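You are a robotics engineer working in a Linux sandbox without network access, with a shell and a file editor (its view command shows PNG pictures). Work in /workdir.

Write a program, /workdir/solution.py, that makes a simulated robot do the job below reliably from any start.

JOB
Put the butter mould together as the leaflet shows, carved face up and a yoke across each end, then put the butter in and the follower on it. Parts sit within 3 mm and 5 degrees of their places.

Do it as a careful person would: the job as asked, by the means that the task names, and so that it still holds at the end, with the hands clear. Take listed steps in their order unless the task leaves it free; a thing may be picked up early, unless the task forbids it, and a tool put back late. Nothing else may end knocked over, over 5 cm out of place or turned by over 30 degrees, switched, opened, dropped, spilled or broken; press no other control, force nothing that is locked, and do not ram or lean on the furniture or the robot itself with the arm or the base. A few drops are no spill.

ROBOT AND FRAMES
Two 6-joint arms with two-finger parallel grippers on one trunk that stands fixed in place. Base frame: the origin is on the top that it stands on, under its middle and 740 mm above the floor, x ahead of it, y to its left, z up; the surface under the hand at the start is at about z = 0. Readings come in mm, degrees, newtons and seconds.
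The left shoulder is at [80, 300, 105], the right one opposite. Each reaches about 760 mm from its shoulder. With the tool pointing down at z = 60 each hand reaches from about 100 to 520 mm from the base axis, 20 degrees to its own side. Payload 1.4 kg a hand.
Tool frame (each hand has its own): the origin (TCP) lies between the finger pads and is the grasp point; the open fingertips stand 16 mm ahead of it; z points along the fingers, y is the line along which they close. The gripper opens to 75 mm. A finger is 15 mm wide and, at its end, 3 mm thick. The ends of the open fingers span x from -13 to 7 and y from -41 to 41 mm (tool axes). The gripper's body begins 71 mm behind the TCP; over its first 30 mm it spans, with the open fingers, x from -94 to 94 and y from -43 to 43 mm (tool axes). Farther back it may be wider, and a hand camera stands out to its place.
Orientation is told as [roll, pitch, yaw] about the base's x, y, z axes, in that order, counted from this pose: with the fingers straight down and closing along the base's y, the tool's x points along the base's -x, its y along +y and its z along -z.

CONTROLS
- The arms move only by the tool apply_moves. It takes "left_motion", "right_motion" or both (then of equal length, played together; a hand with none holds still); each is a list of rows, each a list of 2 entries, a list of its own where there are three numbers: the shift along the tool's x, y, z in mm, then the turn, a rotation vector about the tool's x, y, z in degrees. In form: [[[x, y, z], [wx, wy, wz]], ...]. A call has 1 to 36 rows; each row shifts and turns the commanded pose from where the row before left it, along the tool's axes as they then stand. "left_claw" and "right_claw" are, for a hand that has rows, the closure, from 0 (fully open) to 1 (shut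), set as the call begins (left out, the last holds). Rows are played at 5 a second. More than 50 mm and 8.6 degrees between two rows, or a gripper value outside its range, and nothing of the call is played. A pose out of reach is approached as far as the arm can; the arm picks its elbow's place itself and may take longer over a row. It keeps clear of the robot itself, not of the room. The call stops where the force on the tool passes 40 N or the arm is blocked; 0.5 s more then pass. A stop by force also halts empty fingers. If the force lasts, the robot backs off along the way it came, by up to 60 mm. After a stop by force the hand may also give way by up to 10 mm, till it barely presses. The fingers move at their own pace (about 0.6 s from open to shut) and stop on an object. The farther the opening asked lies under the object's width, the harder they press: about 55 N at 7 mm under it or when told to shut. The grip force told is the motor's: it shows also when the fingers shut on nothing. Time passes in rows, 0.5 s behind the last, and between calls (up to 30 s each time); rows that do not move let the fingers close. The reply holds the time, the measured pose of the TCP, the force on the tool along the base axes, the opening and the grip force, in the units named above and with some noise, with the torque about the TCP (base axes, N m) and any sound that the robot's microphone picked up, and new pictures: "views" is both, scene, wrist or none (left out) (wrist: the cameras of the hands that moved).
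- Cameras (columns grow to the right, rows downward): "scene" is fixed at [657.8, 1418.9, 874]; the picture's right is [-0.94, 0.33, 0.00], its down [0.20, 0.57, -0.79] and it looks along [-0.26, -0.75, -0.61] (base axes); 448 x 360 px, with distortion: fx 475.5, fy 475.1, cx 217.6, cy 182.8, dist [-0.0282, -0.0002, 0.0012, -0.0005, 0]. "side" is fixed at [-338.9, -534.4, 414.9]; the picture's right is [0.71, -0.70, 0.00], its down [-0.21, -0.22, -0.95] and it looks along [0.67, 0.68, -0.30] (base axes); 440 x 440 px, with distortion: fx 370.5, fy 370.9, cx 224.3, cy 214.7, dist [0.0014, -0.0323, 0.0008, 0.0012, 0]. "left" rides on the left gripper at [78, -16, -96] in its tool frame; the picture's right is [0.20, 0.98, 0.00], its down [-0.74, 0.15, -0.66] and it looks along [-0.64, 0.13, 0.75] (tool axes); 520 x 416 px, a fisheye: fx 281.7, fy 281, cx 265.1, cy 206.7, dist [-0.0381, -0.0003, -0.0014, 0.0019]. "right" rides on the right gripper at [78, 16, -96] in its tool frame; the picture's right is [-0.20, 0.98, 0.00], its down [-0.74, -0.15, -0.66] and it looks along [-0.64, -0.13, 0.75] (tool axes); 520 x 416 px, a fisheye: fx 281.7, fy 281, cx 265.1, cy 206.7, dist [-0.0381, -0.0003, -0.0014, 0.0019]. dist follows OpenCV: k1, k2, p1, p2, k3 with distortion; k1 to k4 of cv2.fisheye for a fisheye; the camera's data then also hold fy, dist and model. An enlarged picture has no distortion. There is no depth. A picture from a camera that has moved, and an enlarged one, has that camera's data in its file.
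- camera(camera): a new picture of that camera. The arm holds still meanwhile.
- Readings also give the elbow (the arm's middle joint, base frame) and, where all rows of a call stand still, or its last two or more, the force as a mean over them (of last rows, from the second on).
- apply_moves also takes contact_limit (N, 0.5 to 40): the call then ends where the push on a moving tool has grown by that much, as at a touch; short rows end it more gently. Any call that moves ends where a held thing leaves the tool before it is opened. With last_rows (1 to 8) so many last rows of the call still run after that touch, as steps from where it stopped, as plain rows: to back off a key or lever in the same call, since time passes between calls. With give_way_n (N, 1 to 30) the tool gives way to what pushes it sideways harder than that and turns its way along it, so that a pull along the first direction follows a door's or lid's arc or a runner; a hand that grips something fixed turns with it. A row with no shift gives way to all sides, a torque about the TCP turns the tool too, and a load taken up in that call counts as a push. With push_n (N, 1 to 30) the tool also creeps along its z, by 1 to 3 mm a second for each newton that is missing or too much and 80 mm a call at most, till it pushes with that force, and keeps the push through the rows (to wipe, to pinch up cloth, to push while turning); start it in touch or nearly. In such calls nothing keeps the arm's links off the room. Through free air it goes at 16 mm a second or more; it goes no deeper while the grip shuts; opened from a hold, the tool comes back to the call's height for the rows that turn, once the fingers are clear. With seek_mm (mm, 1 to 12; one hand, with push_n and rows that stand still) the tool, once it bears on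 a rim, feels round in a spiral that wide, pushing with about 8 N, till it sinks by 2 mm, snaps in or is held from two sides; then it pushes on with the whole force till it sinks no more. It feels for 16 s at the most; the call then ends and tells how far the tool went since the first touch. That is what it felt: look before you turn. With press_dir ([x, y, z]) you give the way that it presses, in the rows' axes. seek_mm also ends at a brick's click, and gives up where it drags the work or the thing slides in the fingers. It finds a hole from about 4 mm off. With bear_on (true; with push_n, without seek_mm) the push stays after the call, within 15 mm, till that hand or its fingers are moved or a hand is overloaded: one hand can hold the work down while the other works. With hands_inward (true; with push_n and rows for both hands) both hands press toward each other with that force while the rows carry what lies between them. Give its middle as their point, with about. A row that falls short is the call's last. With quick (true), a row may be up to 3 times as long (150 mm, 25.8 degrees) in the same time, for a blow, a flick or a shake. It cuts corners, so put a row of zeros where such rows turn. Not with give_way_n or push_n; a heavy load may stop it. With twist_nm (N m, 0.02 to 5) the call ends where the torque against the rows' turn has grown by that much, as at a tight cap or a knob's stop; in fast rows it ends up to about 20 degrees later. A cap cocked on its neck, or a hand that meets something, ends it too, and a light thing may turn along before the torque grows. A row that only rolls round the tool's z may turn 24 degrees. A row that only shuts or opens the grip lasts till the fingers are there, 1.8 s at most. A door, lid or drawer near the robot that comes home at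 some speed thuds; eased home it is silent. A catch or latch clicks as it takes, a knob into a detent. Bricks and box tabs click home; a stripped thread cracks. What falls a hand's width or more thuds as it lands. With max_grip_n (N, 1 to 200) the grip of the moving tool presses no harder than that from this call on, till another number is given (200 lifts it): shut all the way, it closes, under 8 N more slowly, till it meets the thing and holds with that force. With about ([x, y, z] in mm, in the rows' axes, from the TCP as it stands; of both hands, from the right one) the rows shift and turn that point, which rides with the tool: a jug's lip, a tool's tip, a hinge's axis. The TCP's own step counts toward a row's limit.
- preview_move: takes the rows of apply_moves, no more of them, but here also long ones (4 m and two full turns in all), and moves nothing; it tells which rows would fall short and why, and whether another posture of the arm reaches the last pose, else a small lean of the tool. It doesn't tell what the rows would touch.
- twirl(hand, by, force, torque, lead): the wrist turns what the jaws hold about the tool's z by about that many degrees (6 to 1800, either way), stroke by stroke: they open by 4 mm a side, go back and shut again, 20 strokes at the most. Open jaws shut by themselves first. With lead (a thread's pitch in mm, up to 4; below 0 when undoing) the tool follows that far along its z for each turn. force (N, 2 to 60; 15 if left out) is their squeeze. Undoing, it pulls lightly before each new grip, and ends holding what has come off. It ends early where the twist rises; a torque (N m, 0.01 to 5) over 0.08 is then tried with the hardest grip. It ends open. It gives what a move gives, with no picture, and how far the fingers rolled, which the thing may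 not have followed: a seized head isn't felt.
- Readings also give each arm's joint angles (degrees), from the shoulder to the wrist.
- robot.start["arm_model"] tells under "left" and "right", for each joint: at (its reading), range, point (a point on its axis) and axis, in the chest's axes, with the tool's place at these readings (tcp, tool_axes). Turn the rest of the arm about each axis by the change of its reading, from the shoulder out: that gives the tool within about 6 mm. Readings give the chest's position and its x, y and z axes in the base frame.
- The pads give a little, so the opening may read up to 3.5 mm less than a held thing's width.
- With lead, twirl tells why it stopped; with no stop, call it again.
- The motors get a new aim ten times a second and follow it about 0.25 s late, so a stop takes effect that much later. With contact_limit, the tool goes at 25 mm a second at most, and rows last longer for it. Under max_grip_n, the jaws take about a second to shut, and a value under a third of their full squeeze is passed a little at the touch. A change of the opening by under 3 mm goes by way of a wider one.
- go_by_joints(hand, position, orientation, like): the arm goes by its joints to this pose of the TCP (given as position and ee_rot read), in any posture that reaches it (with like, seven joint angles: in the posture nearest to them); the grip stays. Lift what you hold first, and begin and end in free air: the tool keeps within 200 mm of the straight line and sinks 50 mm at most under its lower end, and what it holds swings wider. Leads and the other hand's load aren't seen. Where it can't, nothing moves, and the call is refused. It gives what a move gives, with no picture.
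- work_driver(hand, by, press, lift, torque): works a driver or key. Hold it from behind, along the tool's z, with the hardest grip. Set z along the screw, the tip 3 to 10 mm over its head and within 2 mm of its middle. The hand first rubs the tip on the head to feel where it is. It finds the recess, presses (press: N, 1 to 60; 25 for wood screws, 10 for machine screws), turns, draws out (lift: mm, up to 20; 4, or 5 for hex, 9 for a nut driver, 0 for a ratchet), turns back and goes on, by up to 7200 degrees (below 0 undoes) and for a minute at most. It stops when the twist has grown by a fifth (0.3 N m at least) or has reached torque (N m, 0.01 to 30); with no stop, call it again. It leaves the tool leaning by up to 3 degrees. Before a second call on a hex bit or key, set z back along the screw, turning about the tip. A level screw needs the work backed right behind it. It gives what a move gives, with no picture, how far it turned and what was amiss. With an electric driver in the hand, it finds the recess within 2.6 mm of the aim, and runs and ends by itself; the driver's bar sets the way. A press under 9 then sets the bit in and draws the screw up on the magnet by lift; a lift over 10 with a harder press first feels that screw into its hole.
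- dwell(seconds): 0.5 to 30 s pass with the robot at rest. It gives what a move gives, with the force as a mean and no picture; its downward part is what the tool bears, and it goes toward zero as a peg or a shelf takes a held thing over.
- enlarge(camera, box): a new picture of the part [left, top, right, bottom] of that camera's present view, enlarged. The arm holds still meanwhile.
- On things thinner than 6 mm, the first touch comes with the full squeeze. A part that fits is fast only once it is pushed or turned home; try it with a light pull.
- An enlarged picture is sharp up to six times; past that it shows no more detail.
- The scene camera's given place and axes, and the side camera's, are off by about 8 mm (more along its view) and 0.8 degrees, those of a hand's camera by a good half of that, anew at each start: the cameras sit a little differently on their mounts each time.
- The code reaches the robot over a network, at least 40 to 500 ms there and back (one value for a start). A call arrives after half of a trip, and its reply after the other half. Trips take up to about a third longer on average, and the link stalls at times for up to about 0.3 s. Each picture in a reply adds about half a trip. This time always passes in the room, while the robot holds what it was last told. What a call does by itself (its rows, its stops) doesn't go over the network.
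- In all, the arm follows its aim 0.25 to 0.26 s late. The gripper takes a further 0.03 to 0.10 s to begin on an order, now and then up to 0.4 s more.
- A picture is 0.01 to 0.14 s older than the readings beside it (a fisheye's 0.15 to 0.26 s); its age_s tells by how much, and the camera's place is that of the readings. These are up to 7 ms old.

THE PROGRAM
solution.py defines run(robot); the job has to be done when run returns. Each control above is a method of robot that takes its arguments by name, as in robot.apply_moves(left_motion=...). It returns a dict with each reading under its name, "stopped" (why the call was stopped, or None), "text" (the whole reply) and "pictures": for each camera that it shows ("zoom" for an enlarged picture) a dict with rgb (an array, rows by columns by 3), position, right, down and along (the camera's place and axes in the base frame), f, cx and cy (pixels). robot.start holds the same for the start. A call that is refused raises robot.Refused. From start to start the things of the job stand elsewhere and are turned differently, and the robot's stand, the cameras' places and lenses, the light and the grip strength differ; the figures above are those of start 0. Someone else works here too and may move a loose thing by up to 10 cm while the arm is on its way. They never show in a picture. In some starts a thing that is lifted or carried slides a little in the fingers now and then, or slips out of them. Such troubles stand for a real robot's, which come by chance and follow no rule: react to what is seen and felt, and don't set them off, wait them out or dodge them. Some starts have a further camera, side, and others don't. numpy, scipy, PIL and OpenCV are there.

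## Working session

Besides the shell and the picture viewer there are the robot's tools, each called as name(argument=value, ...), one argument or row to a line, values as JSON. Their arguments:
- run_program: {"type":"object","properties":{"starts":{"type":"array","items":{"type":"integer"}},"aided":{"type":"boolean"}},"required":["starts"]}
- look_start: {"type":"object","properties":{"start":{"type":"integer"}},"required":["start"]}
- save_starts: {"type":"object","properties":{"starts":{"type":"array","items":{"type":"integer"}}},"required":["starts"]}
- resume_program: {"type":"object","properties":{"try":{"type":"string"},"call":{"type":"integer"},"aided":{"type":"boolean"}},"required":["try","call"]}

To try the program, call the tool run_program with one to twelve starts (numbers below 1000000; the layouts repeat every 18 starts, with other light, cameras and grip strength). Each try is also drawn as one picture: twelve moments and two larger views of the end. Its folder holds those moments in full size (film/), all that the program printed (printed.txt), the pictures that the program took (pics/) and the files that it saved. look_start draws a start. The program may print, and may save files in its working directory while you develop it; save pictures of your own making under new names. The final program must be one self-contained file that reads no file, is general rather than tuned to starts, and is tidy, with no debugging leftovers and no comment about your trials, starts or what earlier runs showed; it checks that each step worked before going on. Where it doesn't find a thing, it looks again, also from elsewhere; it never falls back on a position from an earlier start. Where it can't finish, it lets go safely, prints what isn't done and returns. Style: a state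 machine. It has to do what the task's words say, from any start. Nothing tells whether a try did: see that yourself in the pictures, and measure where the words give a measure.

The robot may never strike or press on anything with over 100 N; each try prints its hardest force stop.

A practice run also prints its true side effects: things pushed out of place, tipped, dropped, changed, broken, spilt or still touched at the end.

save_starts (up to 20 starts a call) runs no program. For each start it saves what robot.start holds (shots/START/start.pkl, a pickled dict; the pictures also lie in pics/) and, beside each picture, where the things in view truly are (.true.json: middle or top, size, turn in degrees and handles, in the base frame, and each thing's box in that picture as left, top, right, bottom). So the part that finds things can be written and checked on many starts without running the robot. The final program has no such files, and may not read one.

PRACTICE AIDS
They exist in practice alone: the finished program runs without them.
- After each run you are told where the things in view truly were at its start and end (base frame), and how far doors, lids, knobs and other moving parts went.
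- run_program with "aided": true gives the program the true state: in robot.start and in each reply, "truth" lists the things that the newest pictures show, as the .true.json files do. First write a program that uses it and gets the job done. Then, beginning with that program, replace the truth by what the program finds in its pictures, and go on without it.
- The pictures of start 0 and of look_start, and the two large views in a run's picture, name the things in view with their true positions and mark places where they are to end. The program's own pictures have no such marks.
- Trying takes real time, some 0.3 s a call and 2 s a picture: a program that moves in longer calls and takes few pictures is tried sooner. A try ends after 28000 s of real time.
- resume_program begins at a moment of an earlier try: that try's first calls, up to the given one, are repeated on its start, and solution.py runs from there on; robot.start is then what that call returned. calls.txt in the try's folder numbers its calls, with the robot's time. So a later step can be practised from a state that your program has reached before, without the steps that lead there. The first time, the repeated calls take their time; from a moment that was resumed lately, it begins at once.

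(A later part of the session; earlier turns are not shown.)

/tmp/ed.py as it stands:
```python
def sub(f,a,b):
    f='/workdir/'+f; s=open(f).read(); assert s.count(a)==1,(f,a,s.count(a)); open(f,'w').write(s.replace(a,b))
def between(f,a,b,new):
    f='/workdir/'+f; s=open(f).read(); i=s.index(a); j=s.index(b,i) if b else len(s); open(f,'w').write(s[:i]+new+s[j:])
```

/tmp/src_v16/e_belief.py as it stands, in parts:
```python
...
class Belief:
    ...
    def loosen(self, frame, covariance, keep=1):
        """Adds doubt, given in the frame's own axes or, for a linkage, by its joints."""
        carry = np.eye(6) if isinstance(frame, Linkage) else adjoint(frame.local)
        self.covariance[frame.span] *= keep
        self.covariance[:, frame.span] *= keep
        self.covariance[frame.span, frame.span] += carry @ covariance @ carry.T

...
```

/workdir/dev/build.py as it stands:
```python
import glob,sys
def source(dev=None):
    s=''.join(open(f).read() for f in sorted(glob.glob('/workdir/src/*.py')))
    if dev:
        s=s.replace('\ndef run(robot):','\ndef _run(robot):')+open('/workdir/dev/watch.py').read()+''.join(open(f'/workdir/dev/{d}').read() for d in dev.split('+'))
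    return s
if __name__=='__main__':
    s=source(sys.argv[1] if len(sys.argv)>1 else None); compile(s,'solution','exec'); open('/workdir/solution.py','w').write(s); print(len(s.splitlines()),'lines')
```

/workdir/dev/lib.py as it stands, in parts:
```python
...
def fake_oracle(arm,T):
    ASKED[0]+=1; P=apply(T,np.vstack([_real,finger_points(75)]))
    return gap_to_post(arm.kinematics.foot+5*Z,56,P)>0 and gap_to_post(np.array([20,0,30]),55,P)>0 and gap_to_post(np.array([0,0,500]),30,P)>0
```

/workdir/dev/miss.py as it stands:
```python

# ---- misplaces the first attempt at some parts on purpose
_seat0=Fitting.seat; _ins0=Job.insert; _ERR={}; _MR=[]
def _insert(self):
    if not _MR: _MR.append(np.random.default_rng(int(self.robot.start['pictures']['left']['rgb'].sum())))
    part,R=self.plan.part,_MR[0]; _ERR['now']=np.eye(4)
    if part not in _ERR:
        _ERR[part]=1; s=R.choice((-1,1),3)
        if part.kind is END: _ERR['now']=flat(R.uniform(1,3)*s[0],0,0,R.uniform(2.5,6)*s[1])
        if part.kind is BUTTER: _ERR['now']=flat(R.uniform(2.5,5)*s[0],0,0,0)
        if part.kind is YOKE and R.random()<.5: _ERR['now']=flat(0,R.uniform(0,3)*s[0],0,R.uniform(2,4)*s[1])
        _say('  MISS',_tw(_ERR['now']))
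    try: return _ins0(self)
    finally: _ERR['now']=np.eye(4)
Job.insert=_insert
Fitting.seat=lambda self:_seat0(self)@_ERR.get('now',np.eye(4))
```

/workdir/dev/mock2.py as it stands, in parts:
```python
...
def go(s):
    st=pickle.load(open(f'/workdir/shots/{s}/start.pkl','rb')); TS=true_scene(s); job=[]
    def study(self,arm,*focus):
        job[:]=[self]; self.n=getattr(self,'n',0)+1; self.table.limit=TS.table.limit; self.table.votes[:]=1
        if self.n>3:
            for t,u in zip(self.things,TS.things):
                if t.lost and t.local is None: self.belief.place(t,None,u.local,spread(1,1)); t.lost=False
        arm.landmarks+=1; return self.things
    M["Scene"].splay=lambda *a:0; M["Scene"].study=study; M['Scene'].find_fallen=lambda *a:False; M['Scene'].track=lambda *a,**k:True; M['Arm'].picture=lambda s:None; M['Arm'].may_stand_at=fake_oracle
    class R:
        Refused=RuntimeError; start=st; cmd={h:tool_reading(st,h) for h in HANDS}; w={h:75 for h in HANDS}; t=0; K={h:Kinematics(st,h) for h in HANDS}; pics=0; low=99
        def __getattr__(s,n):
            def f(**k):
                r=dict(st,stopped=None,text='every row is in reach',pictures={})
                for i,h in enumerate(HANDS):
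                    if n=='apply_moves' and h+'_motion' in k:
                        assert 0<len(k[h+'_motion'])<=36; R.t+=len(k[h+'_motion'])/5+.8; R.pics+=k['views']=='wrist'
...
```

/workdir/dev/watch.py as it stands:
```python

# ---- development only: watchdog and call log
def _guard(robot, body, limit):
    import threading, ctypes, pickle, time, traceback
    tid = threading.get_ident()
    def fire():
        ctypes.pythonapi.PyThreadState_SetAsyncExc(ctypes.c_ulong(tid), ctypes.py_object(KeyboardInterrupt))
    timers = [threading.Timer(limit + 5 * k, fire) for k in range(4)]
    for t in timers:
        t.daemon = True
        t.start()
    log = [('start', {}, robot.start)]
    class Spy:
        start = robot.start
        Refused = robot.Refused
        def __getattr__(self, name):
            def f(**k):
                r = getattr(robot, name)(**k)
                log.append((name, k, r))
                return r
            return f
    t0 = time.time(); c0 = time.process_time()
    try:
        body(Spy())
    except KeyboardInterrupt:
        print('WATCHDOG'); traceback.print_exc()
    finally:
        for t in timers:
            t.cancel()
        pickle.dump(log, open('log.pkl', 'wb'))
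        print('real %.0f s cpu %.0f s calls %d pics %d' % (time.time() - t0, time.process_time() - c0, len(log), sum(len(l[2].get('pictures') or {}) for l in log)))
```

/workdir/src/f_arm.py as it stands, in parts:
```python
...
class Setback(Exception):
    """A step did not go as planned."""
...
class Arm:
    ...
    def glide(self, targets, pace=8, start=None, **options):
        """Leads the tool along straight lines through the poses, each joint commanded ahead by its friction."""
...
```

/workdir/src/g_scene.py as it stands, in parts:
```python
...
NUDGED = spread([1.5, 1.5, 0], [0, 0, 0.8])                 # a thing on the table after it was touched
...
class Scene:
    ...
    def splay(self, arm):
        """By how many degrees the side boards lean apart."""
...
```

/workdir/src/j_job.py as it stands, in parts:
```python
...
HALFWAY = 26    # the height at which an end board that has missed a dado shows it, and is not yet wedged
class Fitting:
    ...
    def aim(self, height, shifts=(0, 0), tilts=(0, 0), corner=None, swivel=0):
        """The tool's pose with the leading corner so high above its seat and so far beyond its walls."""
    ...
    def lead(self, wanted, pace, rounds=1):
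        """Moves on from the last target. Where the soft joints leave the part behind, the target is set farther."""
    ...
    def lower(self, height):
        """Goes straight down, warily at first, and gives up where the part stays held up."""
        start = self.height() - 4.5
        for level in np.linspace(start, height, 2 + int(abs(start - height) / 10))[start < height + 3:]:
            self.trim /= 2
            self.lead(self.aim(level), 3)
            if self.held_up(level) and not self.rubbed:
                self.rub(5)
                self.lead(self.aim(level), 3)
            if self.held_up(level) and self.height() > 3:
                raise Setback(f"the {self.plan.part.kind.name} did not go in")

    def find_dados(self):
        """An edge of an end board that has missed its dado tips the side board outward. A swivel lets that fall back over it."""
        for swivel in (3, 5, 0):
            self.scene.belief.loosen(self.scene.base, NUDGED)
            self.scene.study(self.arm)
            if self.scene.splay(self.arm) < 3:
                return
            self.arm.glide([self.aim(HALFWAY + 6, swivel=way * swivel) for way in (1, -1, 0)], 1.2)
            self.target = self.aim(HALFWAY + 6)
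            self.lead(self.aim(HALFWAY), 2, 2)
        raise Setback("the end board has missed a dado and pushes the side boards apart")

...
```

```bash
cd /workdir; cat > /tmp/e3.py <<'EOF'
exec(open('/tmp/ed.py').read())
between('src/j_job.py','        for swivel in (3, 5, 0):','        raise Setback("the end board has missed','''        for swivel in (0, 3, 5):
            if swivel:
                self.arm.glide([self.aim(HALFWAY + 6, swivel=way * swivel) for way in (1, -1, 0)], 1.2)
                self.target = self.aim(HALFWAY + 6)
                self.lead(self.aim(HALFWAY), 2, 2)
            self.scene.belief.loosen(self.scene.base, NUDGED)
            self.scene.study(self.arm)
            if self.scene.splay(self.arm) < 3:
                return
''')
sub('src/j_job.py','''        for level in np.linspace(start, height, 2 + int(abs(start - height) / 10))[start < height + 3:]:''','''        for level in np.linspace(start, height, 2 + int((start - height) / 10)) if start > height + 3 else [height]:''')
sub('dev/mock2.py',"M['Arm'].may_stand_at=fake_oracle","M['Arm'].cramp=lambda a,T:0 if fake_oracle(a,T) else np.inf")
EOF
python3 /tmp/e3.py; cd dev; timeout 550 python3 mock2.py 3 2>&1 | tail -20; grep -l may_stand_at *.py
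```

```text
insert: the print block is not in its seat yet
  gap -2.4 63 [('base', array([  7., -24.,  16.]))]
  gap -2.4 64 [('base', array([  7., -24.,  16.]))]
  gap -2.4 64 [('base', array([  7., -24.,  16.]))]
  gap -2.4 64 [('base', array([  7., -24.,  16.]))]
insert: the side board is not in its seat yet
insert: the side board is not in its seat yet
insert: the side board is not in its seat yet
insert: the side board is not in its seat yet
insert: the side board is not in its seat yet
insert: the side board is not in its seat yet
insert: the end board is not in its seat yet
insert: the end board is not in its seat yet
insert: the end board is not in its seat yet
insert: the end board is not in its seat yet
insert: the end board is not in its seat yet
insert: the end board is not in its seat yet
The mould is together, with the butter and the follower in it.
real 17 s cpu 17 s calls 571 pics 4
3 sim time 1008 pics 108
feas.py
right1.py
right2.py
t3.py
```

```bash
cd /workdir; for f in feas right1 right2 t3; do sed -i "s/Arm.may_stand_at *= *fake_oracle/Arm.cramp=lambda a,T:0 if fake_oracle(a,T) else np.inf/" dev/$f.py; done; grep -n may_stand dev/*.py | grep -v _all; python3 dev/build.py trace.py+miss.py; wc -l solution.py; cp -r src /tmp/src_v17; ls
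```

```text
dev/t3.py:12:    M['Scene'].study=study; M['Scene'].track=lambda *a,**k:True; M['Arm'].picture=lambda s:None; M['Arm'].may_stand_at=fake_oracle
2365 lines
2365 solution.py
dev
pics
runs
shots
solution.py
src
start0
```

run_program(
  starts=[310,312,313,315,316,317],
  aided=true,
)

```text
start 310: the program ran to its end; ended at 960 s after 519 calls; force stops 0; side effects: none; picture: runs/022_start310/film.png
truly, at the start (base frame, mm): mould base middle [250.0, 319.0, 11.0], turned 119.0 degrees; carved print block middle [279.0, 751.0, 10.0], turned -35.0 degrees; side board middle [439.0, 551.0, 42.0], turned -104.0 degrees; end board middle [281.0, 40.0, 44.0], turned -75.0 degrees; dark yoke middle [379.0, 23.0, 16.0], turned 45.0 degrees; side board middle [377.0, 567.0, 42.0], turned 76.0 degrees; end board middle [266.0, 98.0, 44.0], turned -75.0 degrees; dark yoke middle [453.0, 212.0, 16.0], turned -82.0 degrees; block of cold butter middle [198.0, -92.0, 28.0], turned -124.0 degrees; follower with a knob middle [30.0, 452.0, 21.0], turned -137.0 degrees; leaflet middle [630.0, 263.0, 133.0], turned -87.0 degrees; end board holder middle [273.0, 69.0, 11.0], turned -75.0 degrees; side board holder middle [408.0, 559.0, 11.0], turned -104.0 degrees; chives jar middle [683.0, -235.0, 55.0], turned -102.0 degrees; dairy salt jar middle [695.0, -335.0, 55.0], turned -82.0 degrees; marble slab middle [179.0, -52.0, 5.0], turned -94.0 degrees
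truly, at the end (base frame, mm): mould base middle [246.0, 321.0, 11.0], turned 122.0 degrees; carved print block middle [246.0, 321.0, 25.0], turned 122.0 degrees; side board middle [219.0, 304.0, 45.0], turned 122.0 degrees; end board middle [216.0, 367.0, 58.0], turned -58.0 degrees; dark yoke middle [206.0, 384.0, 72.0], turned -58.0 degrees; side board middle [272.0, 337.0, 45.0], turned -58.0 degrees; end board middle [275.0, 274.0, 58.0], turned -58.0 degrees; dark yoke middle [285.0, 258.0, 72.0], turned 122.0 degrees; block of cold butter middle [246.0, 323.0, 52.0], turned -58.0 degrees; follower with a knob middle [246.0, 321.0, 91.0], turned 122.0 degrees; side board holder middle [410.0, 559.0, 11.0], turned -104.0 degrees
insert: the side board is not in its seat yet
insert: the end board did not go in
insert: the end board is not in the hand as it should be
insert: the end board did not go in
insert: the yoke did not go in
insert: the left arm was stopped: left hand out of reach, approached as far as the arm can
recover: the left arm was stopped: left hand out of reach, approached as far as the arm can
insert: the butter is not in the hand as it should be
insert: the butter did not go in
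The mould is together, with the butter and the follower in it.
real 1608 s cpu 108 s calls 520 pics 113

start 312: the program ran to its end; ended at 307 s after 139 calls; force stops 0; side effects: mould end2 is still touched; picture: runs/022_start312/film.png
truly, at the start (base frame, mm): mould base middle [263.0, 137.0, 11.0], turned 75.0 degrees; carved print block middle [300.0, 341.0, 10.0], turned -122.0 degrees; side board middle [492.0, 395.0, 42.0], turned -102.0 degrees; end board middle [275.0, -93.0, 44.0], turned -99.0 degrees; dark yoke middle [426.0, -67.0, 16.0], turned 90.0 degrees; side board middle [430.0, 408.0, 42.0], turned 78.0 degrees; end board middle [285.0, -33.0, 44.0], turned -99.0 degrees; dark yoke middle [463.0, 151.0, 16.0], turned -159.0 degrees; block of cold butter middle [158.0, -91.0, 18.0], turned -169.0 degrees; follower with a knob middle [133.0, 478.0, 21.0], turned -80.0 degrees; side board holder middle [461.0, 401.0, 11.0], turned -102.0 degrees; marble slab middle [315.0, -195.0, 5.0], turned -90.0 degrees; end board holder middle [280.0, -63.0, 11.0], turned -99.0 degrees; leaflet middle [650.0, 106.0, 133.0], turned -91.0 degrees; chives jar middle [733.0, -385.0, 55.0], turned -102.0 degrees; dairy salt jar middle [745.0, -485.0, 55.0], turned -82.0 degrees
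truly, at the end (base frame, mm): mould base middle [276.0, 134.0, 11.0], turned 71.0 degrees; carved print block middle [276.0, 133.0, 25.0], turned 71.0 degrees; side board middle [247.0, 143.0, 45.0], turned 71.0 degrees; end board middle [275.0, -94.0, 44.0], turned -99.0 degrees; dark yoke middle [426.0, -67.0, 16.0], turned 90.0 degrees; side board middle [305.0, 124.0, 45.0], turned -109.0 degrees; end board middle [244.0, 560.0, 261.0], turned -33.0 degrees; dark yoke middle [463.0, 151.0, 16.0], turned -159.0 degrees; block of cold butter middle [158.0, -91.0, 18.0], turned -169.0 degrees; follower with a knob middle [133.0, 478.0, 21.0], turned -80.0 degrees; side board holder middle [463.0, 401.0, 11.0], turned -103.0 degrees
insert: the end board did not go in
insert: the end board did not go in
recover: the left arm cannot reach that far
recover: the left arm cannot reach that far
recover: the left arm cannot reach that far
recover: the left arm cannot reach that far
recover: the left arm cannot reach that far
recover: the left arm cannot reach that far
recover: the left arm cannot reach that far
recover: the left arm cannot reach that far
recover: the left arm cannot reach that far
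recover: the left arm cannot reach that far
recover: the left arm cannot reach that far
recover: the left arm cannot reach that far
recover: the left arm cannot reach that far
recover: the left arm cannot reach that far
recover: the left arm cannot reach that far
recover: the left arm cannot reach that far
Not in place: end board, end board, follower, butter, yoke, yoke
real 505 s cpu 43 s calls 140 pics 38

start 313: the program ran to its end; ended at 910 s after 582 calls; force stops 1, the hardest at 61 N; side effects: none; picture: runs/022_start313/film.png
truly, at the start (base frame, mm): mould base middle [303.0, 178.0, 11.0], turned 164.0 degrees; carved print block middle [266.0, 432.0, 10.0], turned 140.0 degrees; side board middle [482.0, 452.0, 42.0], turned -69.0 degrees; end board middle [378.0, -73.0, 44.0], turned -70.0 degrees; dark yoke middle [462.0, -8.0, 16.0], turned 22.0 degrees; side board middle [422.0, 428.0, 42.0], turned 111.0 degrees; end board middle [357.0, -16.0, 44.0], turned -70.0 degrees; dark yoke middle [459.0, 147.0, 16.0], turned 5.0 degrees; block of cold butter middle [268.0, -186.0, 27.0], turned -66.0 degrees; follower with a knob middle [83.0, 431.0, 21.0], turned -180.0 degrees; side board holder middle [452.0, 440.0, 11.0], turned -69.0 degrees; marble slab middle [214.0, -232.0, 5.0], turned -89.0 degrees; end board holder middle [367.0, -44.0, 11.0], turned -70.0 degrees; leaflet middle [668.0, 106.0, 133.0], turned -100.0 degrees; chives jar middle [733.0, -385.0, 55.0], turned -102.0 degrees; dairy salt jar middle [745.0, -485.0, 55.0], turned -82.0 degrees
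truly, at the end (base frame, mm): mould base middle [305.0, 177.0, 11.0], turned 165.0 degrees; carved print block middle [305.0, 177.0, 25.0], turned 165.0 degrees; side board middle [297.0, 147.0, 45.0], turned 165.0 degrees; end board middle [253.0, 192.0, 58.0], turned -15.0 degrees; dark yoke middle [377.0, 158.0, 72.0], turned 165.0 degrees; side board middle [314.0, 207.0, 45.0], turned -15.0 degrees; end board middle [359.0, 163.0, 58.0], turned 165.0 degrees; dark yoke middle [234.0, 196.0, 72.0], turned -15.0 degrees; block of cold butter middle [307.0, 176.0, 52.0], turned -15.0 degrees; follower with a knob middle [307.0, 178.0, 91.0], turned -15.0 degrees; side board holder middle [452.0, 440.0, 11.0], turned -69.0 degrees; marble slab middle [214.0, -232.0, 5.0], turned -89.0 degrees
insert: the end board did not go in
insert: the end board is not in the hand as it should be
insert: the end board is not in the hand as it should be
insert: the left arm was stopped: left hand out of reach, approached as far as the arm can
insert: the left arm was stopped: left hand out of reach, approached as far as the arm can
insert: the left arm was stopped: left hand out of reach, approached as far as the arm can
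insert: the left arm was stopped: left hand out of reach, approached as far as the arm can
insert: the left arm was stopped: left hand out of reach, approached as far as the arm can
insert: the left arm was stopped: left hand out of reach, approached as far as the arm can
insert: the left arm was stopped: left hand out of reach, approached as far as the arm can
grip: the left arm was stopped: stopped in row 4 (left hand): the force on the tool passed its limit at 61 N (the readings are from after the stop) (hand on the robot's body); the commanded pose is now the measured one
grip: the left arm was stopped: left hand out of reach, approached as far as the arm can
The mould is together, with the butter and the follower in it.
real 1493 s cpu 106 s calls 583 pics 113

start 315: the program ran to its end; ended at 608 s after 351 calls; force stops 0; side effects: none; picture: runs/022_start315/film.png
truly, at the start (base frame, mm): mould base middle [341.0, -61.0, 11.0], turned 149.0 degrees; carved print block middle [119.0, -116.0, 10.0], turned 85.0 degrees; side board middle [449.0, 237.0, 42.0], turned -80.0 degrees; end board middle [237.0, -277.0, 44.0], turned -90.0 degrees; dark yoke middle [403.0, -303.0, 16.0], turned 64.0 degrees; side board middle [386.0, 226.0, 42.0], turned 100.0 degrees; end board middle [237.0, -217.0, 44.0], turned -90.0 degrees; dark yoke middle [334.0, -233.0, 16.0], turned -90.0 degrees; block of cold butter middle [238.0, -461.0, 24.0], turned -123.0 degrees; follower with a knob middle [53.0, 120.0, 21.0], turned -83.0 degrees; side board holder middle [418.0, 231.0, 11.0], turned -80.0 degrees; end board holder middle [237.0, -247.0, 11.0], turned -90.0 degrees; marble slab middle [201.0, -396.0, 5.0], turned -77.0 degrees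; leaflet middle [622.0, 73.0, 133.0], turned -83.0 degrees; chives jar middle [683.0, -585.0, 55.0], turned -102.0 degrees
truly, at the end (base frame, mm): mould base middle [341.0, -61.0, 11.0], turned 149.0 degrees; side board middle [357.0, -35.0, 45.0], turned -31.0 degrees; end board middle [294.0, -33.0, 58.0], turned -31.0 degrees; dark yoke middle [404.0, -100.0, 72.0], turned 149.0 degrees; side board middle [325.0, -88.0, 45.0], turned 149.0 degrees; end board middle [389.0, -90.0, 58.0], turned -31.0 degrees; dark yoke middle [277.0, -24.0, 72.0], turned -31.0 degrees; block of cold butter middle [343.0, -61.0, 52.0], turned 149.0 degrees; follower with a knob middle [342.0, -62.0, 91.0], turned -31.0 degrees; marble slab middle [201.0, -396.0, 5.0], turned -77.0 degrees; end board holder middle [237.0, -247.0, 11.0], turned -90.0 degrees
insert: the yoke did not go in
The mould is together, with the butter and the follower in it.
real 987 s cpu 83 s calls 352 pics 85

start 316: the program ran to its end; ended at 746 s after 383 calls; force stops 0; side effects: none; picture: runs/022_start316/film.png
truly, at the start (base frame, mm): mould base middle [298.0, 138.0, 11.0], turned -90.0 degrees; carved print block middle [263.0, 332.0, 10.0], turned -9.0 degrees; side board middle [447.0, 356.0, 42.0], turned -96.0 degrees; end board middle [265.0, -87.0, 44.0], turned -84.0 degrees; dark yoke middle [478.0, -125.0, 16.0], turned 48.0 degrees; side board middle [383.0, 363.0, 42.0], turned 84.0 degrees; end board middle [259.0, -27.0, 44.0], turned -84.0 degrees; dark yoke middle [448.0, 5.0, 16.0], turned 95.0 degrees; block of cold butter middle [208.0, -254.0, 18.0], turned 117.0 degrees; follower with a knob middle [328.0, 608.0, 21.0], turned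 154.0 degrees; side board holder middle [415.0, 360.0, 11.0], turned -96.0 degrees; marble slab middle [315.0, -195.0, 5.0], turned -90.0 degrees; end board holder middle [262.0, -57.0, 11.0], turned -84.0 degrees; leaflet middle [655.0, 80.0, 133.0], turned -90.0 degrees; chives jar middle [733.0, -385.0, 55.0], turned -102.0 degrees; dairy salt jar middle [745.0, -485.0, 55.0], turned -82.0 degrees
truly, at the end (base frame, mm): mould base middle [304.0, 155.0, 11.0], turned -87.0 degrees; carved print block middle [304.0, 155.0, 25.0], turned -87.0 degrees; side board middle [335.0, 157.0, 45.0], turned -87.0 degrees; end board middle [306.0, 100.0, 58.0], turned -87.0 degrees; dark yoke middle [307.0, 81.0, 72.0], turned 93.0 degrees; side board middle [273.0, 154.0, 45.0], turned 93.0 degrees; end board middle [301.0, 210.0, 58.0], turned -87.0 degrees; dark yoke middle [300.0, 229.0, 72.0], turned 93.0 degrees; block of cold butter middle [303.0, 156.0, 52.0], turned -87.0 degrees; follower with a knob middle [304.0, 156.0, 91.0], turned 93.0 degrees; side board holder middle [417.0, 359.0, 11.0], turned -96.0 degrees
insert: the end board did not go in
insert: the end board has missed a dado and pushes the side boards apart
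insert: the yoke did not go in
insert: the butter is not in the hand as it should be
insert: the butter is not in the hand as it should be
set_down: there is no free spot for the butter
set_down: there is no free spot for the butter
set_down: there is no free spot for the butter
set_down: there is no free spot for the butter
set_down: there is no free spot for the butter
grip: the fingers did not close on the butter
The mould is together, with the butter and the follower in it.
real 1258 s cpu 98 s calls 384 pics 91

start 317: the program ran to its end; ended at 1097 s after 644 calls; force stops 0; side effects: none; picture: runs/022_start317/film.png
truly, at the start (base frame, mm): mould base middle [167.0, 42.0, 11.0], turned -73.0 degrees; carved print block middle [467.0, -105.0, 10.0], turned -78.0 degrees; side board middle [386.0, 190.0, 42.0], turned -75.0 degrees; end board middle [332.0, -221.0, 44.0], turned -118.0 degrees; dark yoke middle [399.0, -385.0, 16.0], turned 148.0 degrees; side board middle [324.0, 174.0, 42.0], turned 105.0 degrees; end board middle [360.0, -169.0, 44.0], turned -118.0 degrees; dark yoke middle [268.0, -277.0, 16.0], turned -170.0 degrees; block of cold butter middle [136.0, -465.0, 25.0], turned -152.0 degrees; follower with a knob middle [507.0, 255.0, 21.0], turned -69.0 degrees; end board holder middle [346.0, -195.0, 11.0], turned -118.0 degrees; side board holder middle [355.0, 182.0, 11.0], turned -75.0 degrees; marble slab middle [214.0, -406.0, 5.0], turned -81.0 degrees; leaflet middle [682.0, -151.0, 133.0], turned -86.0 degrees; chives jar middle [733.0, -585.0, 55.0], turned -102.0 degrees
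truly, at the end (base frame, mm): mould base middle [168.0, 29.0, 11.0], turned -73.0 degrees; carved print block middle [167.0, 29.0, 25.0], turned 107.0 degrees; side board middle [197.0, 38.0, 45.0], turned -73.0 degrees; end board middle [152.0, 82.0, 58.0], turned 107.0 degrees; dark yoke middle [189.0, -41.0, 72.0], turned -73.0 degrees; side board middle [137.0, 20.0, 45.0], turned 107.0 degrees; end board middle [183.0, -24.0, 58.0], turned -73.0 degrees; dark yoke middle [146.0, 100.0, 72.0], turned 107.0 degrees; block of cold butter middle [165.0, 31.0, 52.0], turned 107.0 degrees; follower with a knob middle [166.0, 29.0, 91.0], turned -73.0 degrees; marble slab middle [214.0, -406.0, 5.0], turned -81.0 degrees
carry: the right arm was stopped: stopped in row 13 (right hand): the held thing left the tool; the commanded pose is now the measured one
insert: the end board did not go in
set_down: the right arm was stopped: stopped in row 29 (right hand): the held thing left the tool; the commanded pose is now the measured one
insert: the end board did not go in
insert: the right arm was stopped: right hand out of reach, approached as far as the arm can
insert: the right arm was stopped: right hand out of reach, approached as far as the arm can
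insert: the right arm was stopped: right hand out of reach, approached as far as the arm can
insert: the right arm was stopped: right hand out of reach, approached as far as the arm can
insert: the right arm was stopped: right hand out of reach, approached as far as the arm can
insert: the yoke did not go in
The mould is together, with the butter and the follower in it.
real 1640 s cpu 135 s calls 645 pics 123
```

```bash
cd /workdir/runs; grep -n "== INSERT end" 022_start312/trace.txt | head; awk '/plan end board/{f=1} f' 022_start312/trace.txt | cut -c1-220 | head -75
```

```text
159:[92 223s] == INSERT end board
186:[113 261s] == INSERT end board
[86 207s] plan end board left x 0 lean 7 seat 0 cost 0.2 [285.8 -35.2   8.1]
[86 207s] == CALIBRATE end board
[86 207s] == APPROACH end board
[87 212s] == GRIP end board
[88 214s]   track butter True s3.8 q0.92 [-2.5 -1.3  0.2  0.  -0.2 -0. ]
[88 214s]   track end board True s0.8 q0.87 [ 1.1  0.1  0.2 -0.2  0.3 -0.2]
[89 217s]    glide err [-0.5 -0.4  0.3] [ 0.1 -0.3 -0.1] w 35.8
[90 218s]    grip (0, 200) w 9.2 N 58.3
[91 220s]    glide err [ 0.8 -0.7  0.1] [-0.2 -0.2  0.1] w 9.2
[91 220s] == CARRY end board
[92 223s]   track base True s0.6 q0.87 [-0.4 -0.3 -0.2 -0.2 -0.   0.2]
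[92 223s]   track end board True s1.0 q0.67 [-0.5  0.5  0.1  1.  -0.4  0.3] q0.46 [-15.9   0.7  -0.7   0.2   9.9  -0.5] q0.49 [-11.3   0.1   0.8   0.3   5.2  -2.3] q0.48 [-2.8  0.  -0.3  0.5 -4.  -2.6] q0.40 [ 7.2 -0.5  
[92 223s]   MISS [ 2.6  0.   0.   0.   0.  -4. ]
[92 223s] == INSERT end board
[93 227s]   track base True s0.9 q0.89 [ 0.7 -0.4 -0.1 -0.1 -0.1  0.1]
[93 227s]   track end board True s0.0 q0.67 [-0.3 -0.1 -0.1 -0.  -0.1  0.1] q0.48 [-11.8   2.6  -2.5   1.1   6.2  -1.4] q0.34 [ 1.5  0.6 -2.1 -0.  -4.5  0.2] q0.53 [-0.4  0.4  1.8  0.8 -5.6  1.1] q0.43 [ 7.7 -0.4  6.9 -0
[94 232s]    settle want [-2.  -2.5 66. ] got [-2.  -4.1 65.9] [10.2  6.  -0.3] F [ 0.9  0.9 -0.3]
[95 234s]    glide want [-2.  -2.5 53.5] got [-3.1 -3.  57.4] [10.1  6.9 -0.6] F [ 2.3  0.9 13.7]
[96 235s]    glide want [ 3.  -2.1 53.5] got [-1.3 -2.6 56.7] [10.4  7.3 -0.5] F [ 1.3  1.  14. ]
[97 236s]    glide want [ 5.7 -2.1 53.5] got [-0.  -3.  56.6] [10.4  7.5 -0.7] F [-1.   0.4 10.3]
[98 237s]    glide want [ 7.4 -1.7 53.5] got [ 0.3 -2.6 56.5] [10.3  7.7 -0.8] F [-0.2  1.1  8.9]
[99 240s]    glide want [ 8.8 -1.5 53.5] got [ 9.  -3.2 58.4] [10.6  0.7 -0.2] F [ 1.5  2.3 15.8]
[100 241s]    glide want [ 2.3 -0.9 53.5] got [ 9.8 -3.2 59.6] [10.8 -0.8  0.1] F [ 2.6  1.8 15.6]
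[101 243s]    glide want [-4.5  4.1 53.5] got [ 7.5 -1.4 61.1] [11.1 -2.   0.3] F [ 3.6  0.6 14.2]
[102 244s]    glide want [-4.2  4.9 53.5] got [ 7.6 -1.1 61.2] [11.3 -2.   0.3] F [ 0.6 -0.6 11.8]
[103 244s]    glide want [-4.   5.6 53.5] got [ 7.9 -0.7 61. ] [11.6 -2.   0.3] F [ 0.9  1.1 13.1]
[104 245s]    glide want [-4.   5.8 53.5] got [ 7.9 -0.6 61. ] [11.6 -1.9  0.3] F [ 1.6  0.3 13.3]
[105 248s]    glide want [-3.9  6.  53.5] got [ 9.  -1.7 61.1] [ 2.4 -1.9 -0.1] F [ 2.  -0.3 16.2]
[106 248s]    glide want [-3.6  6.8 53.5] got [ 9.  -0.2 61.1] [ 2.1 -1.8 -0. ] F [ 1.7 -2.3 17.5]
[107 249s]    glide want [-3.7  6.5 53.5] got [ 9.2 -0.9 61.2] [ 2.  -1.8 -0.3] F [ 1.8 -0.8 16.9]
[108 250s]    glide want [-3.6  5.7 51.5] got [11.9 -0.9 59.4] [ 1.9 -2.3 -0.3] F [ 2.6 -0.6 21.2]
[109 251s]    glide want [-2.6  1.8 53.9] got [11.7 -0.7 60.1] [ 0.7 -2.  -0.5] F [ 2.6 -0.   8.5]
[110 257s]    glide want [ 1.2 -0.8 56.6] got [ 8.6  0.4 60. ] [-0.  -1.  -0.9] F [-1.  -0.3  6.4]
[111 258s]    glide want [ 0.   0.  53.9] got [ 8.1  0.9 59. ] [-0.  -1.2 -0.5] F [ 1.7 -0.3 17.3]
[111 258s] !! Setback the end board did not go in
[111 258s] == RECOVER end board
[112 259s]    glide want [ 5.   3.5 67.1] got [ 5.2  3.4 66.8] [ 0.1 -1.2 -4.1] F [ 1.2  0.3 -1. ]
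[112 259s] == CARRY end board
[113 261s]   track base True s1.0 q0.92 [ 1.   0.4 -0.8 -0.  -0.4  0.1]
[113 261s]   track end board True s0.0 q0.64 [  6.3  -1.5  12.1  -1.7 -12.6   3.5] q0.49 [-4.1  0.   4.2  0.2 -4.9 -0.4] q0.66 [-1.7 -0.1 10.5  1.3  1.3  0.1] q0.66 [ 4.  -0.2  9.6  1.2 -8.2  0.4] q0.66 [ 2.5 -0.7 -1.2 -
[113 261s] == INSERT end board
[114 265s]   track base True s3.1 q0.83 [-1.7  3.3  0.7  0.4  0.  -0.2]
[114 265s]   track end board True s2.7 q0.70 [ 0.6  0.4 -0.6  0.7  1.  -1.7] q0.60 [ 6.9 -0.2 -1.7 -0.3 -0.4 -4.2] q0.54 [-9.2  2.3 -0.7  1.   6.2 -1.9] q0.74 [-2.8  0.7  5.   0.6  7.4 -3.5] q0.71 [-1.8  0.5  3.3  0.5  2
[115 271s]    settle want [-2.  -2.5 66. ] got [ 3.2  1.3 70.9] [ 9.2  5.4 -0.7] F [-2.3  2.8 12.2]
[116 273s]    glide want [-2.  -2.5 53.5] got [12.8  0.2 65.1] [ 9.4  3.1 -0.6] F [-5.5  6.8 31. ]
[117 274s]    glide want [-4.8 -5.8 53.5] got [15.  -0.3 66.8] [ 9.   1.9 -0.7] F [-3.6  7.1 27.1]
[118 275s]    glide want [-5.1 -6.8 53.5] got [15.6 -0.6 66.9] [ 8.6  1.7 -0.3] F [-5.1  7.5 25.5]
[119 276s]    glide want [-5.1 -6.8 53.5] got [15.8 -1.3 66. ] [8.4 1.5 0.2] F [-5.   6.7 21.7]
[120 278s]    glide want [-5.1 -6.8 53.5] got [ 4.5 -2.  61. ] [ 8.2 -2.3  0.6] F [-0.8  3.4 14.8]
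[121 279s]    glide want [-6.2 -6.8 53.5] got [ 4.1 -1.8 60.2] [ 8.3 -2.4  0.8] F [ 0.6  2.3 13.5]
[122 280s]    glide want [-6.2 -2.3 53.5] got [ 3.1 -0.5 59.9] [ 8.5 -2.5  1.3] F [ 1.8 -0.4 10.7]
[123 281s]    glide want [-5.9 -1.2 53.5] got [ 4.4 -0.5 60. ] [ 8.8 -2.6  1.6] F [-3.9  1.  14.5]
[124 282s]    glide want [-5.8 -0.5 53.5] got [ 4.7 -0.7 59.8] [ 8.9 -2.6  1.5] F [-2.6  0.5 12.2]
[125 283s]    glide want [-5.5  0.4 53.5] got [ 4.8 -0.3 59.8] [ 8.9 -2.7  1.7] F [-3.2 -0.3 12.6]
[126 285s]    glide want [-5.4  0.9 53.5] got [ 3.4 -1.4 57.3] [ 0.3 -2.3 -0.1] F [4.4 0.2 0.6]
[127 286s]    glide want [-4.8  3.  53.5] got [ 2.4  0.6 56. ] [ 0.2 -1.9  0.2] F [-1.2 -1.   1.7]
[128 287s]    glide want [-4.6  3.7 53.5] got [ 2.5  0.7 55.9] [ 0.3 -1.9  0.3] F [-0.3 -1.3  2.4]
[129 288s]    glide want [-4.5  3.3 51.5] got [ 2.6  0.6 54.7] [ 0.3 -1.9  0.2] F [-0.5 -0.4  2.5]
[130 289s]    glide want [-2.8  1.1 49.2] got [ 3.3 -1.2 52.7] [ 0.3 -1.9  0.2] F [-1.8  1.3  4.6]
[131 290s]    glide want [-2.7  1.  41.5] got [ 3.7 -1.4 46.1] [ 0.1 -1.8  0.4] F [-3.3  0.1  9.7]
[132 296s]    glide want [ 1.2 -0.8 42.7] got [-0.1 -1.1 40.9] [-0.4  0.1 -0.5] F [-3.  -1.3  1.9]
[133 296s]    glide want [ 0.   0.  41.5] got [-0.4  0.1 40.6] [-0.3 -0.  -0. ] F [-0.6 -1.1  3.9]
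[134 298s]    glide want [ 0.   0.  33.7] got [ 0.9 -0.2 34.7] [-0.4 -0.3  0.3] F [-1.9  0.3  8. ]
[135 299s]    glide want [-0.4 -0.  26. ] got [ 0.4 -0.7 26.8] [-0.5 -0.4  0.4] F [-1.2 -1.3  6.3]
[136 299s]   track base True s4.0 q0.77 [ 0.9 -4.8  0.7 -1.8 -0.1 -1.3] q0.74 [ 1.  -4.9  0.9 -1.9 -0.1 -1.3]
[136 299s]   track end board False s0.0 q0.38 [ 0.1  0.7 -0.8  0.1  0.   0.1] q0.41 [-2.8  0.8 -3.3  0.2  3.   0. ]
[136 299s]   SPLAY 2.4 q0.84 [-0.2  1.  -0.2 -0.3 -0.2  0.3] q0.97 [ 0.1 -0.8  0.3 -2.   0.2  0.1]
[137 301s]    glide want [-0.2  0.  22.3] got [ 3.3 -1.5 24.7] [-0.3 -1.2  0.7] F [ 2.  -1.5  4.3]
[138 303s]    glide want [-1.4  0.5 14.1] got [ 4.2 -0.5 19.7] [-0.3 -1.5  0.8] F [-4.3 -2.4 17.4]
[138 303s] !! Setback the end board did not go in
[138 303s] == RECOVER end board
[138 303s] !! Setback the left arm cannot reach that far
[138 303s] == RECOVER end board
[138 303s] !! Setback the left arm cannot reach that far
[138 303s] == RECOVER end board
```

```bash
cd /workdir/runs; grep -n "!!\|^.*plan \|MISS\|STOPPED" 022_start313/trace.txt | cut -c1-200; echo; grep -n "!!\|^.*plan \|MISS\|STOPPED" 022_start317/trace.txt | cut -c1-200
```

```text
17:[8 53s] plan print block left x 0 lean 0 seat 0 cost 0.6 [266.5 432.6   0. ]
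27:[15 77s]   MISS [0. 0. 0. 0. 0. 0.]
59:[36 112s] plan side board left x 0 lean 0 seat 1 cost 0.0 [423.3 429.4   8.1]
70:[42 132s]   MISS [0. 0. 0. 0. 0. 0.]
101:[62 172s] plan side board left x 20 lean 7 seat 0 cost 3.7 [483.1 452.7   8. ]
112:[68 190s]   MISS [0. 0. 0. 0. 0. 0.]
145:[90 231s] plan end board left x 0 lean 7 seat 1 cost 1.6 [358.7 -18.5   8. ]
156:[98 259s]   MISS [1.7 0.  0.  0.  0.  3.2]
209:[134 329s] plan end board right x 0 lean 35 seat 0 cost 3.0 [380.3 -74.5   8.3]
220:[143 359s]   MISS [-2.8  0.   0.   0.   0.  -3.5]
240:[160 391s] !! Setback the end board did not go in
288:[194 451s] !! Setback the end board is not in the hand as it should be
322:[218 490s] !! Setback the end board is not in the hand as it should be
367:[250 541s] plan yoke left x 0 lean 7 seat 0 cost 1.8 [461.  146.3  -0.2]
377:[257 566s]   MISS [0. 0. 0. 0. 0. 0.]
409:[277 601s] plan yoke left x 0 lean 21 seat 1 cost 2.9 [464.6 -10.   -0.1]
419:[283 617s]   MISS [ 0.  -1.2  0.   0.   0.  -3.5]
421:[284 619s] !! Setback the left arm was stopped: left hand out of reach, approached as far as the arm can
428:[287 624s] !! Setback the left arm was stopped: left hand out of reach, approached as far as the arm can
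435:[290 628s] !! Setback the left arm was stopped: left hand out of reach, approached as far as the arm can
442:[293 633s] !! Setback the left arm was stopped: left hand out of reach, approached as far as the arm can
449:[296 637s] !! Setback the left arm was stopped: left hand out of reach, approached as far as the arm can
462:[302 655s] plan yoke left x 0 lean 7 seat 1 cost 1.6 [271.3  60.3   2.9]
475:[309 675s] !! Setback the left arm was stopped: left hand out of reach, approached as far as the arm can
482:[312 680s] !! Setback the left arm was stopped: left hand out of reach, approached as far as the arm can
517:[333 716s] plan butter left x 0 lean 14 seat 0 cost 1.8 [ 268.  -192.3   12.1]
527:[339 734s]   MISS [2.7 0.  0.  0.  0.  0. ]
560:[398 780s] plan follower left x 0 lean 0 seat 0 cost 1.1 [ 81.8 432.5   0.5]
564:[420 802s]   STOPPED stopped in row 4 (left hand): the force on the tool passed its limit at 61 N (the readings are from after the stop) (hand on the robot's body); the commanded pose is now the m
565:[420 802s] !! Setback the left arm was stopped: stopped in row 4 (left hand): the force on the tool passed its limit at 61 N (the readings are from after the stop) (hand on the robot's body); the 
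570:[475 806s] plan follower left x 0 lean 0 seat 0 cost 1.4 [ 81.9 432.5   0.5]
574:[498 830s] !! Setback the left arm was stopped: left hand out of reach, approached as far as the arm can
579:[523 834s] plan follower left x 0 lean 21 seat 0 cost 1.6 [ 81.9 432.4   0.5]
589:[563 867s]   MISS [0. 0. 0. 0. 0. 0.]

18:[9 53s] plan print block right x 0 lean 0 seat 0 cost 0.9 [ 468.  -106.4   -0.1]
28:[16 76s]   MISS [0. 0. 0. 0. 0. 0.]
60:[47 114s] plan side board left x 0 lean 0 seat 0 cost 0.0 [385.8 190.9   7.9]
71:[54 142s]   MISS [0. 0. 0. 0. 0. 0.]
104:[79 183s] plan side board left x 0 lean 0 seat 1 cost 0.2 [323.9 174.2   7.9]
115:[89 203s]   MISS [0. 0. 0. 0. 0. 0.]
147:[133 246s] plan end board right x 0 lean 14 seat 0 cost 2.0 [ 360.9 -170.3    8. ]
156:[152 276s]   STOPPED stopped in row 13 (right hand): the held thing left the tool; the commanded pose is now the measured one
158:[152 276s] !! Setback the right arm was stopped: stopped in row 13 (right hand): the held thing left the tool; the commanded pose is now the measured one
180:[223 294s] plan end board right x 0 lean 80 seat None cost 35.9 [ 476.2 -189.9    5. ] RIGHTING [0.  3.5 5. ] 59 75
204:[241 382s]   MISS [ 2.1  0.   0.   0.   0.  -4.4]
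223:[257 416s] !! Setback the end board did not go in
271:[324 470s] plan end board right x 0 lean 0 seat None cost 17.8 [ 332.3 -223.     8.1]
281:[332 512s]   STOPPED stopped in row 29 (right hand): the held thing left the tool; the commanded pose is now the measured one
283:[332 512s] !! Setback the right arm was stopped: stopped in row 29 (right hand): the held thing left the tool; the commanded pose is now the measured one
305:[337 530s] plan end board right x 0 lean 80 seat None cost 35.9 [ 291.2 -114.     5. ] RIGHTING [ 0.  -3.5  5. ] 59 75
330:[354 599s]   MISS [-1.9  0.   0.   0.   0.  -3.5]
351:[372 632s] !! Setback the end board did not go in
403:[431 692s] plan yoke right x 0 lean 0 seat 0 cost 2.0 [ 400.4 -388.4    0. ]
413:[445 732s]   MISS [0. 0. 0. 0. 0. 0.]
444:[478 770s] plan yoke right x 0 lean 21 seat 1 cost 3.9 [ 268.5 -279.8   -0. ]
454:[493 793s]   MISS [ 0.  -0.2  0.   0.   0.  -3.4]
456:[494 796s] !! Setback the right arm was stopped: right hand out of reach, approached as far as the arm can
463:[498 801s] !! Setback the right arm was stopped: right hand out of reach, approached as far as the arm can
470:[502 806s] !! Setback the right arm was stopped: right hand out of reach, approached as far as the arm can
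477:[506 811s] !! Setback the right arm was stopped: right hand out of reach, approached as far as the arm can
484:[510 816s] !! Setback the right arm was stopped: right hand out of reach, approached as far as the arm can
497:[529 830s] plan yoke left x 0 lean 0 seat 1 cost 1.8 [290.1  25.   -1.4]
528:[561 894s] !! Setback the yoke did not go in
563:[581 933s] plan butter right x 0 lean 14 seat 0 cost 1.3 [ 135.  -470.5    7.6]
570:[584 944s] plan butter right x 0 lean 14 seat 0 cost 1.3 [  87.6 -510.9    1.6]
580:[591 967s]   MISS [4.8 0.  0.  0.  0.  0. ]
614:[614 1009s] plan follower left x 0 lean 7 seat 0 cost 0.1 [506.1 256.2   0.2]
624:[621 1032s]   MISS [0. 0. 0. 0. 0. 0.]
```

```bash
cd /workdir; cat src/c_kinematics.py; cd runs; sed -n 409,450p 022_start313/trace.txt | cut -c1-200; sed -n 282,286p 022_start313/calls.txt | cut -c1-600; ls 022_start313 | head -20
```

```text
# ---------------------------------------------------------------- kinematics

DOWN = np.diag([-1.0, 1.0, -1.0])      # the tool's axes at roll = pitch = yaw = 0
JOINTS = [0, 1, 3, 4, 5, 6]            # the six of the seven listed joints that move


def tool_reading(reply, hand):
    angles = Rotation.from_euler("xyz", reply[hand + "_ee_rot"], degrees=True)
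    return pose(reply[hand + "_position"], angles.as_matrix() @ DOWN)


class Kinematics:
    """One arm: a swivel, three parallel pitch joints, a wrist joint across them and a roll. Angles in degrees."""

    def __init__(self, start, hand):
        model = start["arm_model"][hand]
        at, self.limits, axis = (np.array(model[key], float)[JOINTS] for key in ("at", "range", "axis"))
        point = np.array(model["point"])[JOINTS] + start["chest position"]
        outward = np.cross(axis[1], Z)
        self.signs = np.sign([axis[0, 2], axis[4] @ outward, axis[5, 2]])
        self.foot = np.r_[point[0, :2], point[1, 2]]
        self.shoulder = (point[1] - point[0]) @ outward
        self.upper, self.fore = np.linalg.norm(point[2:4] - point[1:3], axis=1)
        forearm = point[3] - point[2]
        self.crook = at[1] + at[2] - np.arctan2(forearm @ outward, forearm[2]) / DEG
        wrist = point[4] + axis[4] * ((point[5] - point[4]) @ axis[4])
        self.neck = np.linalg.norm(wrist - point[3])
        self.reach = np.array(model["tool_axes"]) @ (np.add(model["tcp"], start["chest position"]) - wrist)

    def chain(self, q):
        """The tool's pose, a point on each joint's axis, and the axes."""
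        swivel = rot(Z * self.signs[0] * q[0] * DEG)
        links = [swivel @ rot(Y * a * DEG) for a in (q[1], q[1] + q[2] - self.crook, q[1] + q[2] + q[3] - 180)]
        across = links[2] @ rot(X * self.signs[1] * (q[4] - 90) * DEG)
        R = across @ rot(Z * self.signs[2] * q[5] * DEG) @ DOWN
        steps = [self.foot, swivel[:, 0] * self.shoulder, links[0][:, 2] * self.upper, links[1][:, 2] * self.fore,
                 links[2][:, 2] * -self.neck, np.zeros(3)]
        points = np.cumsum(steps, axis=0)
        axes = [Z * self.signs[0], *[swivel[:, 1]] * 3, links[2][:, 0] * self.signs[1], across[:, 2] * self.signs[2]]
        return pose(points[5] + R @ self.reach, R), points, np.array(axes)

    def tool(self, q):
        return self.chain(q)[0]

    def jacobian(self, q):
        """The tool's twist for a degree of each joint."""
        T, points, axes = self.chain(q)
        return adjoint(inverse(T)) @ np.vstack([np.cross(points, axes).T, axes.T]) * DEG

    def solve(self, T, offsets=0):
        """Joint angles, less the offsets, for one pose or an array of them, and the degrees left to the nearest limit."""
        R = T[..., :3, :3]
        wrist = T[..., :3, 3] - R @ self.reach - self.foot
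        swivel = np.arctan2(wrist[..., 1], wrist[..., 0])
        c, s = np.cos(swivel)[..., None], np.sin(swivel)[..., None]
        M = R @ DOWN
        first, second = c * M[..., 0, :] + s * M[..., 1, :], c * M[..., 1, :] - s * M[..., 0, :]
        pitch = np.arctan2(first[..., 2], M[..., 2, 2])
        across = -np.arcsin(np.clip(second[..., 2], -1, 1))
        roll = np.arctan2(second[..., 0], second[..., 1])
        out = np.hypot(wrist[..., 0], wrist[..., 1]) - self.shoulder + self.neck * np.sin(pitch)
        up = wrist[..., 2] + self.neck * np.cos(pitch)
        cosine = (out ** 2 + up ** 2 - self.upper ** 2 - self.fore ** 2) / (2 * self.upper * self.fore)
        bend = np.arccos(np.clip(cosine, -1, 1))
        lift = np.arctan2(out, up) - np.arctan2(self.fore * np.sin(bend), self.upper + self.fore * np.cos(bend))
        elbow = bend / DEG + self.crook
        q = np.stack([self.signs[0] * swivel / DEG, lift / DEG, elbow, 180 + (pitch - lift) / DEG - elbow,
                      90 + self.signs[1] * across / DEG, self.signs[2] * roll / DEG], axis=-1) - offsets
        room = np.minimum(q - self.limits[:, 0], self.limits[:, 1] - q).min(-1)
        stretch = np.where(cosine < 1, (bend / DEG - 15) / 2, -100 * cosine)
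        return q, np.minimum(room, stretch)
[277 601s] plan yoke left x 0 lean 21 seat 1 cost 2.9 [464.6 -10.   -0.1]
[277 601s] == CALIBRATE yoke
[277 601s] == APPROACH yoke
[278 606s] == GRIP yoke
[280 611s]    glide err [ 0.7 -1.1  2.4] [-0.2 -0.   0. ] w 40.5
[281 612s]    grip (0, 200) w 13.1 N 50.1
[282 614s]    glide err [1.  0.7 1.2] [-0.2 -0.   0.1] w 13.1
[282 614s] == CARRY yoke
[283 617s]   track base True s0.6 q0.76 [ 0.2 -0.9 -0.1 -0.1 -0.2 -0.2] q0.74 [ 0.3 -0.8 -0.  -0.1 -0.2 -0.2]
[283 617s]   track yoke True s1.6 q0.88 [ 1.3  1.2  0.1  1.3 -0.4 -0.2]
[283 617s]   MISS [ 0.  -1.2  0.   0.   0.  -3.5]
[283 617s] == INSERT yoke
[284 619s] !! Setback the left arm was stopped: left hand out of reach, approached as far as the arm can
[284 619s] == RECOVER yoke
[285 620s]    glide want [ 3.7 -1.6 47.8] got [ 3.4 -2.3 48. ] [ 4.2  3.8 -1.3] F [ 0.7 -2.1 -1.4]
[285 620s] == CARRY yoke
[286 622s]   track base True s0.8 q0.76 [-0.3  0.  -0.7  0.  -0.2  0. ] q0.78 [-0.2 -0.  -0.8 -0.  -0.2  0.1]
[286 622s]   track yoke True s0.5 q0.92 [ 1.9  0.  -0.4 -0.1 -1.  -0.3]
[286 622s] == INSERT yoke
[287 624s] !! Setback the left arm was stopped: left hand out of reach, approached as far as the arm can
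[287 624s] == RECOVER yoke
[288 625s]    glide want [ 5.7  0.2 41.6] got [ 5.6 -0.4 41.6] [ 5.3  2.6 -0.7] F [ 0.1 -1.9 -0.9]
[288 625s] == CARRY yoke
[289 626s]   track base True s0.7 q0.78 [ 0.   0.8  0.3 -0.  -0.  -0.3] q0.74 [-0.1  1.  -0.  -0.1 -0.  -0.4]
[289 626s]   track yoke True s0.1 q0.90 [-0.1 -0.  -0.  -0.1  0.1  0. ]
[289 626s] == INSERT yoke
[290 628s] !! Setback the left arm was stopped: left hand out of reach, approached as far as the arm can
[290 628s] == RECOVER yoke
[291 629s]    glide want [ 3.6 -0.6 40.4] got [ 3.5 -0.9 40.4] [6.1 3.3 0.9] F [-0.2 -1.  -0.4]
[291 629s] == CARRY yoke
[292 631s]   track base True s0.3 q0.79 [-0.   0.1 -0.4  0.  -0.  -0.1] q0.72 [-0.   0.2 -0.5  0.  -0.  -0.1]
[292 631s]   track yoke True s0.1 q0.90 [ 0.1  0.  -0.   0.1 -0.1 -0. ]
[292 631s] == INSERT yoke
[293 633s] !! Setback the left arm was stopped: left hand out of reach, approached as far as the arm can
[293 633s] == RECOVER yoke
[294 634s]    glide want [ 4.2 -1.2 44.8] got [ 4.2 -1.6 44.8] [5.  3.4 0.6] F [ 0.1 -1.1  0.3]
[294 634s] == CARRY yoke
[295 635s]   track base True s0.8 q0.80 [-0.1 -0.4 -0.6  0.1 -0.1  0.2] q0.79 [-0.2 -0.3 -0.5  0.1 -0.1  0.1]
[295 635s]   track yoke True s0.1 q0.86 [-0.4 -0.1  0.1 -0.1  0.  -0. ]
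[295 635s] == INSERT yoke
[296 637s] !! Setback the left arm was stopped: left hand out of reach, approached as far as the arm can
[296 637s] == RECOVER yoke
282 613.9 s apply_moves
283 617.1 s apply_moves
284 618.8 s apply_moves
285 619.8 s apply_moves
286 621.6 s apply_moves
calls.txt
dump.pkl
film
film.png
log.pkl
pics
printed.txt
solution.py
trace.txt
```

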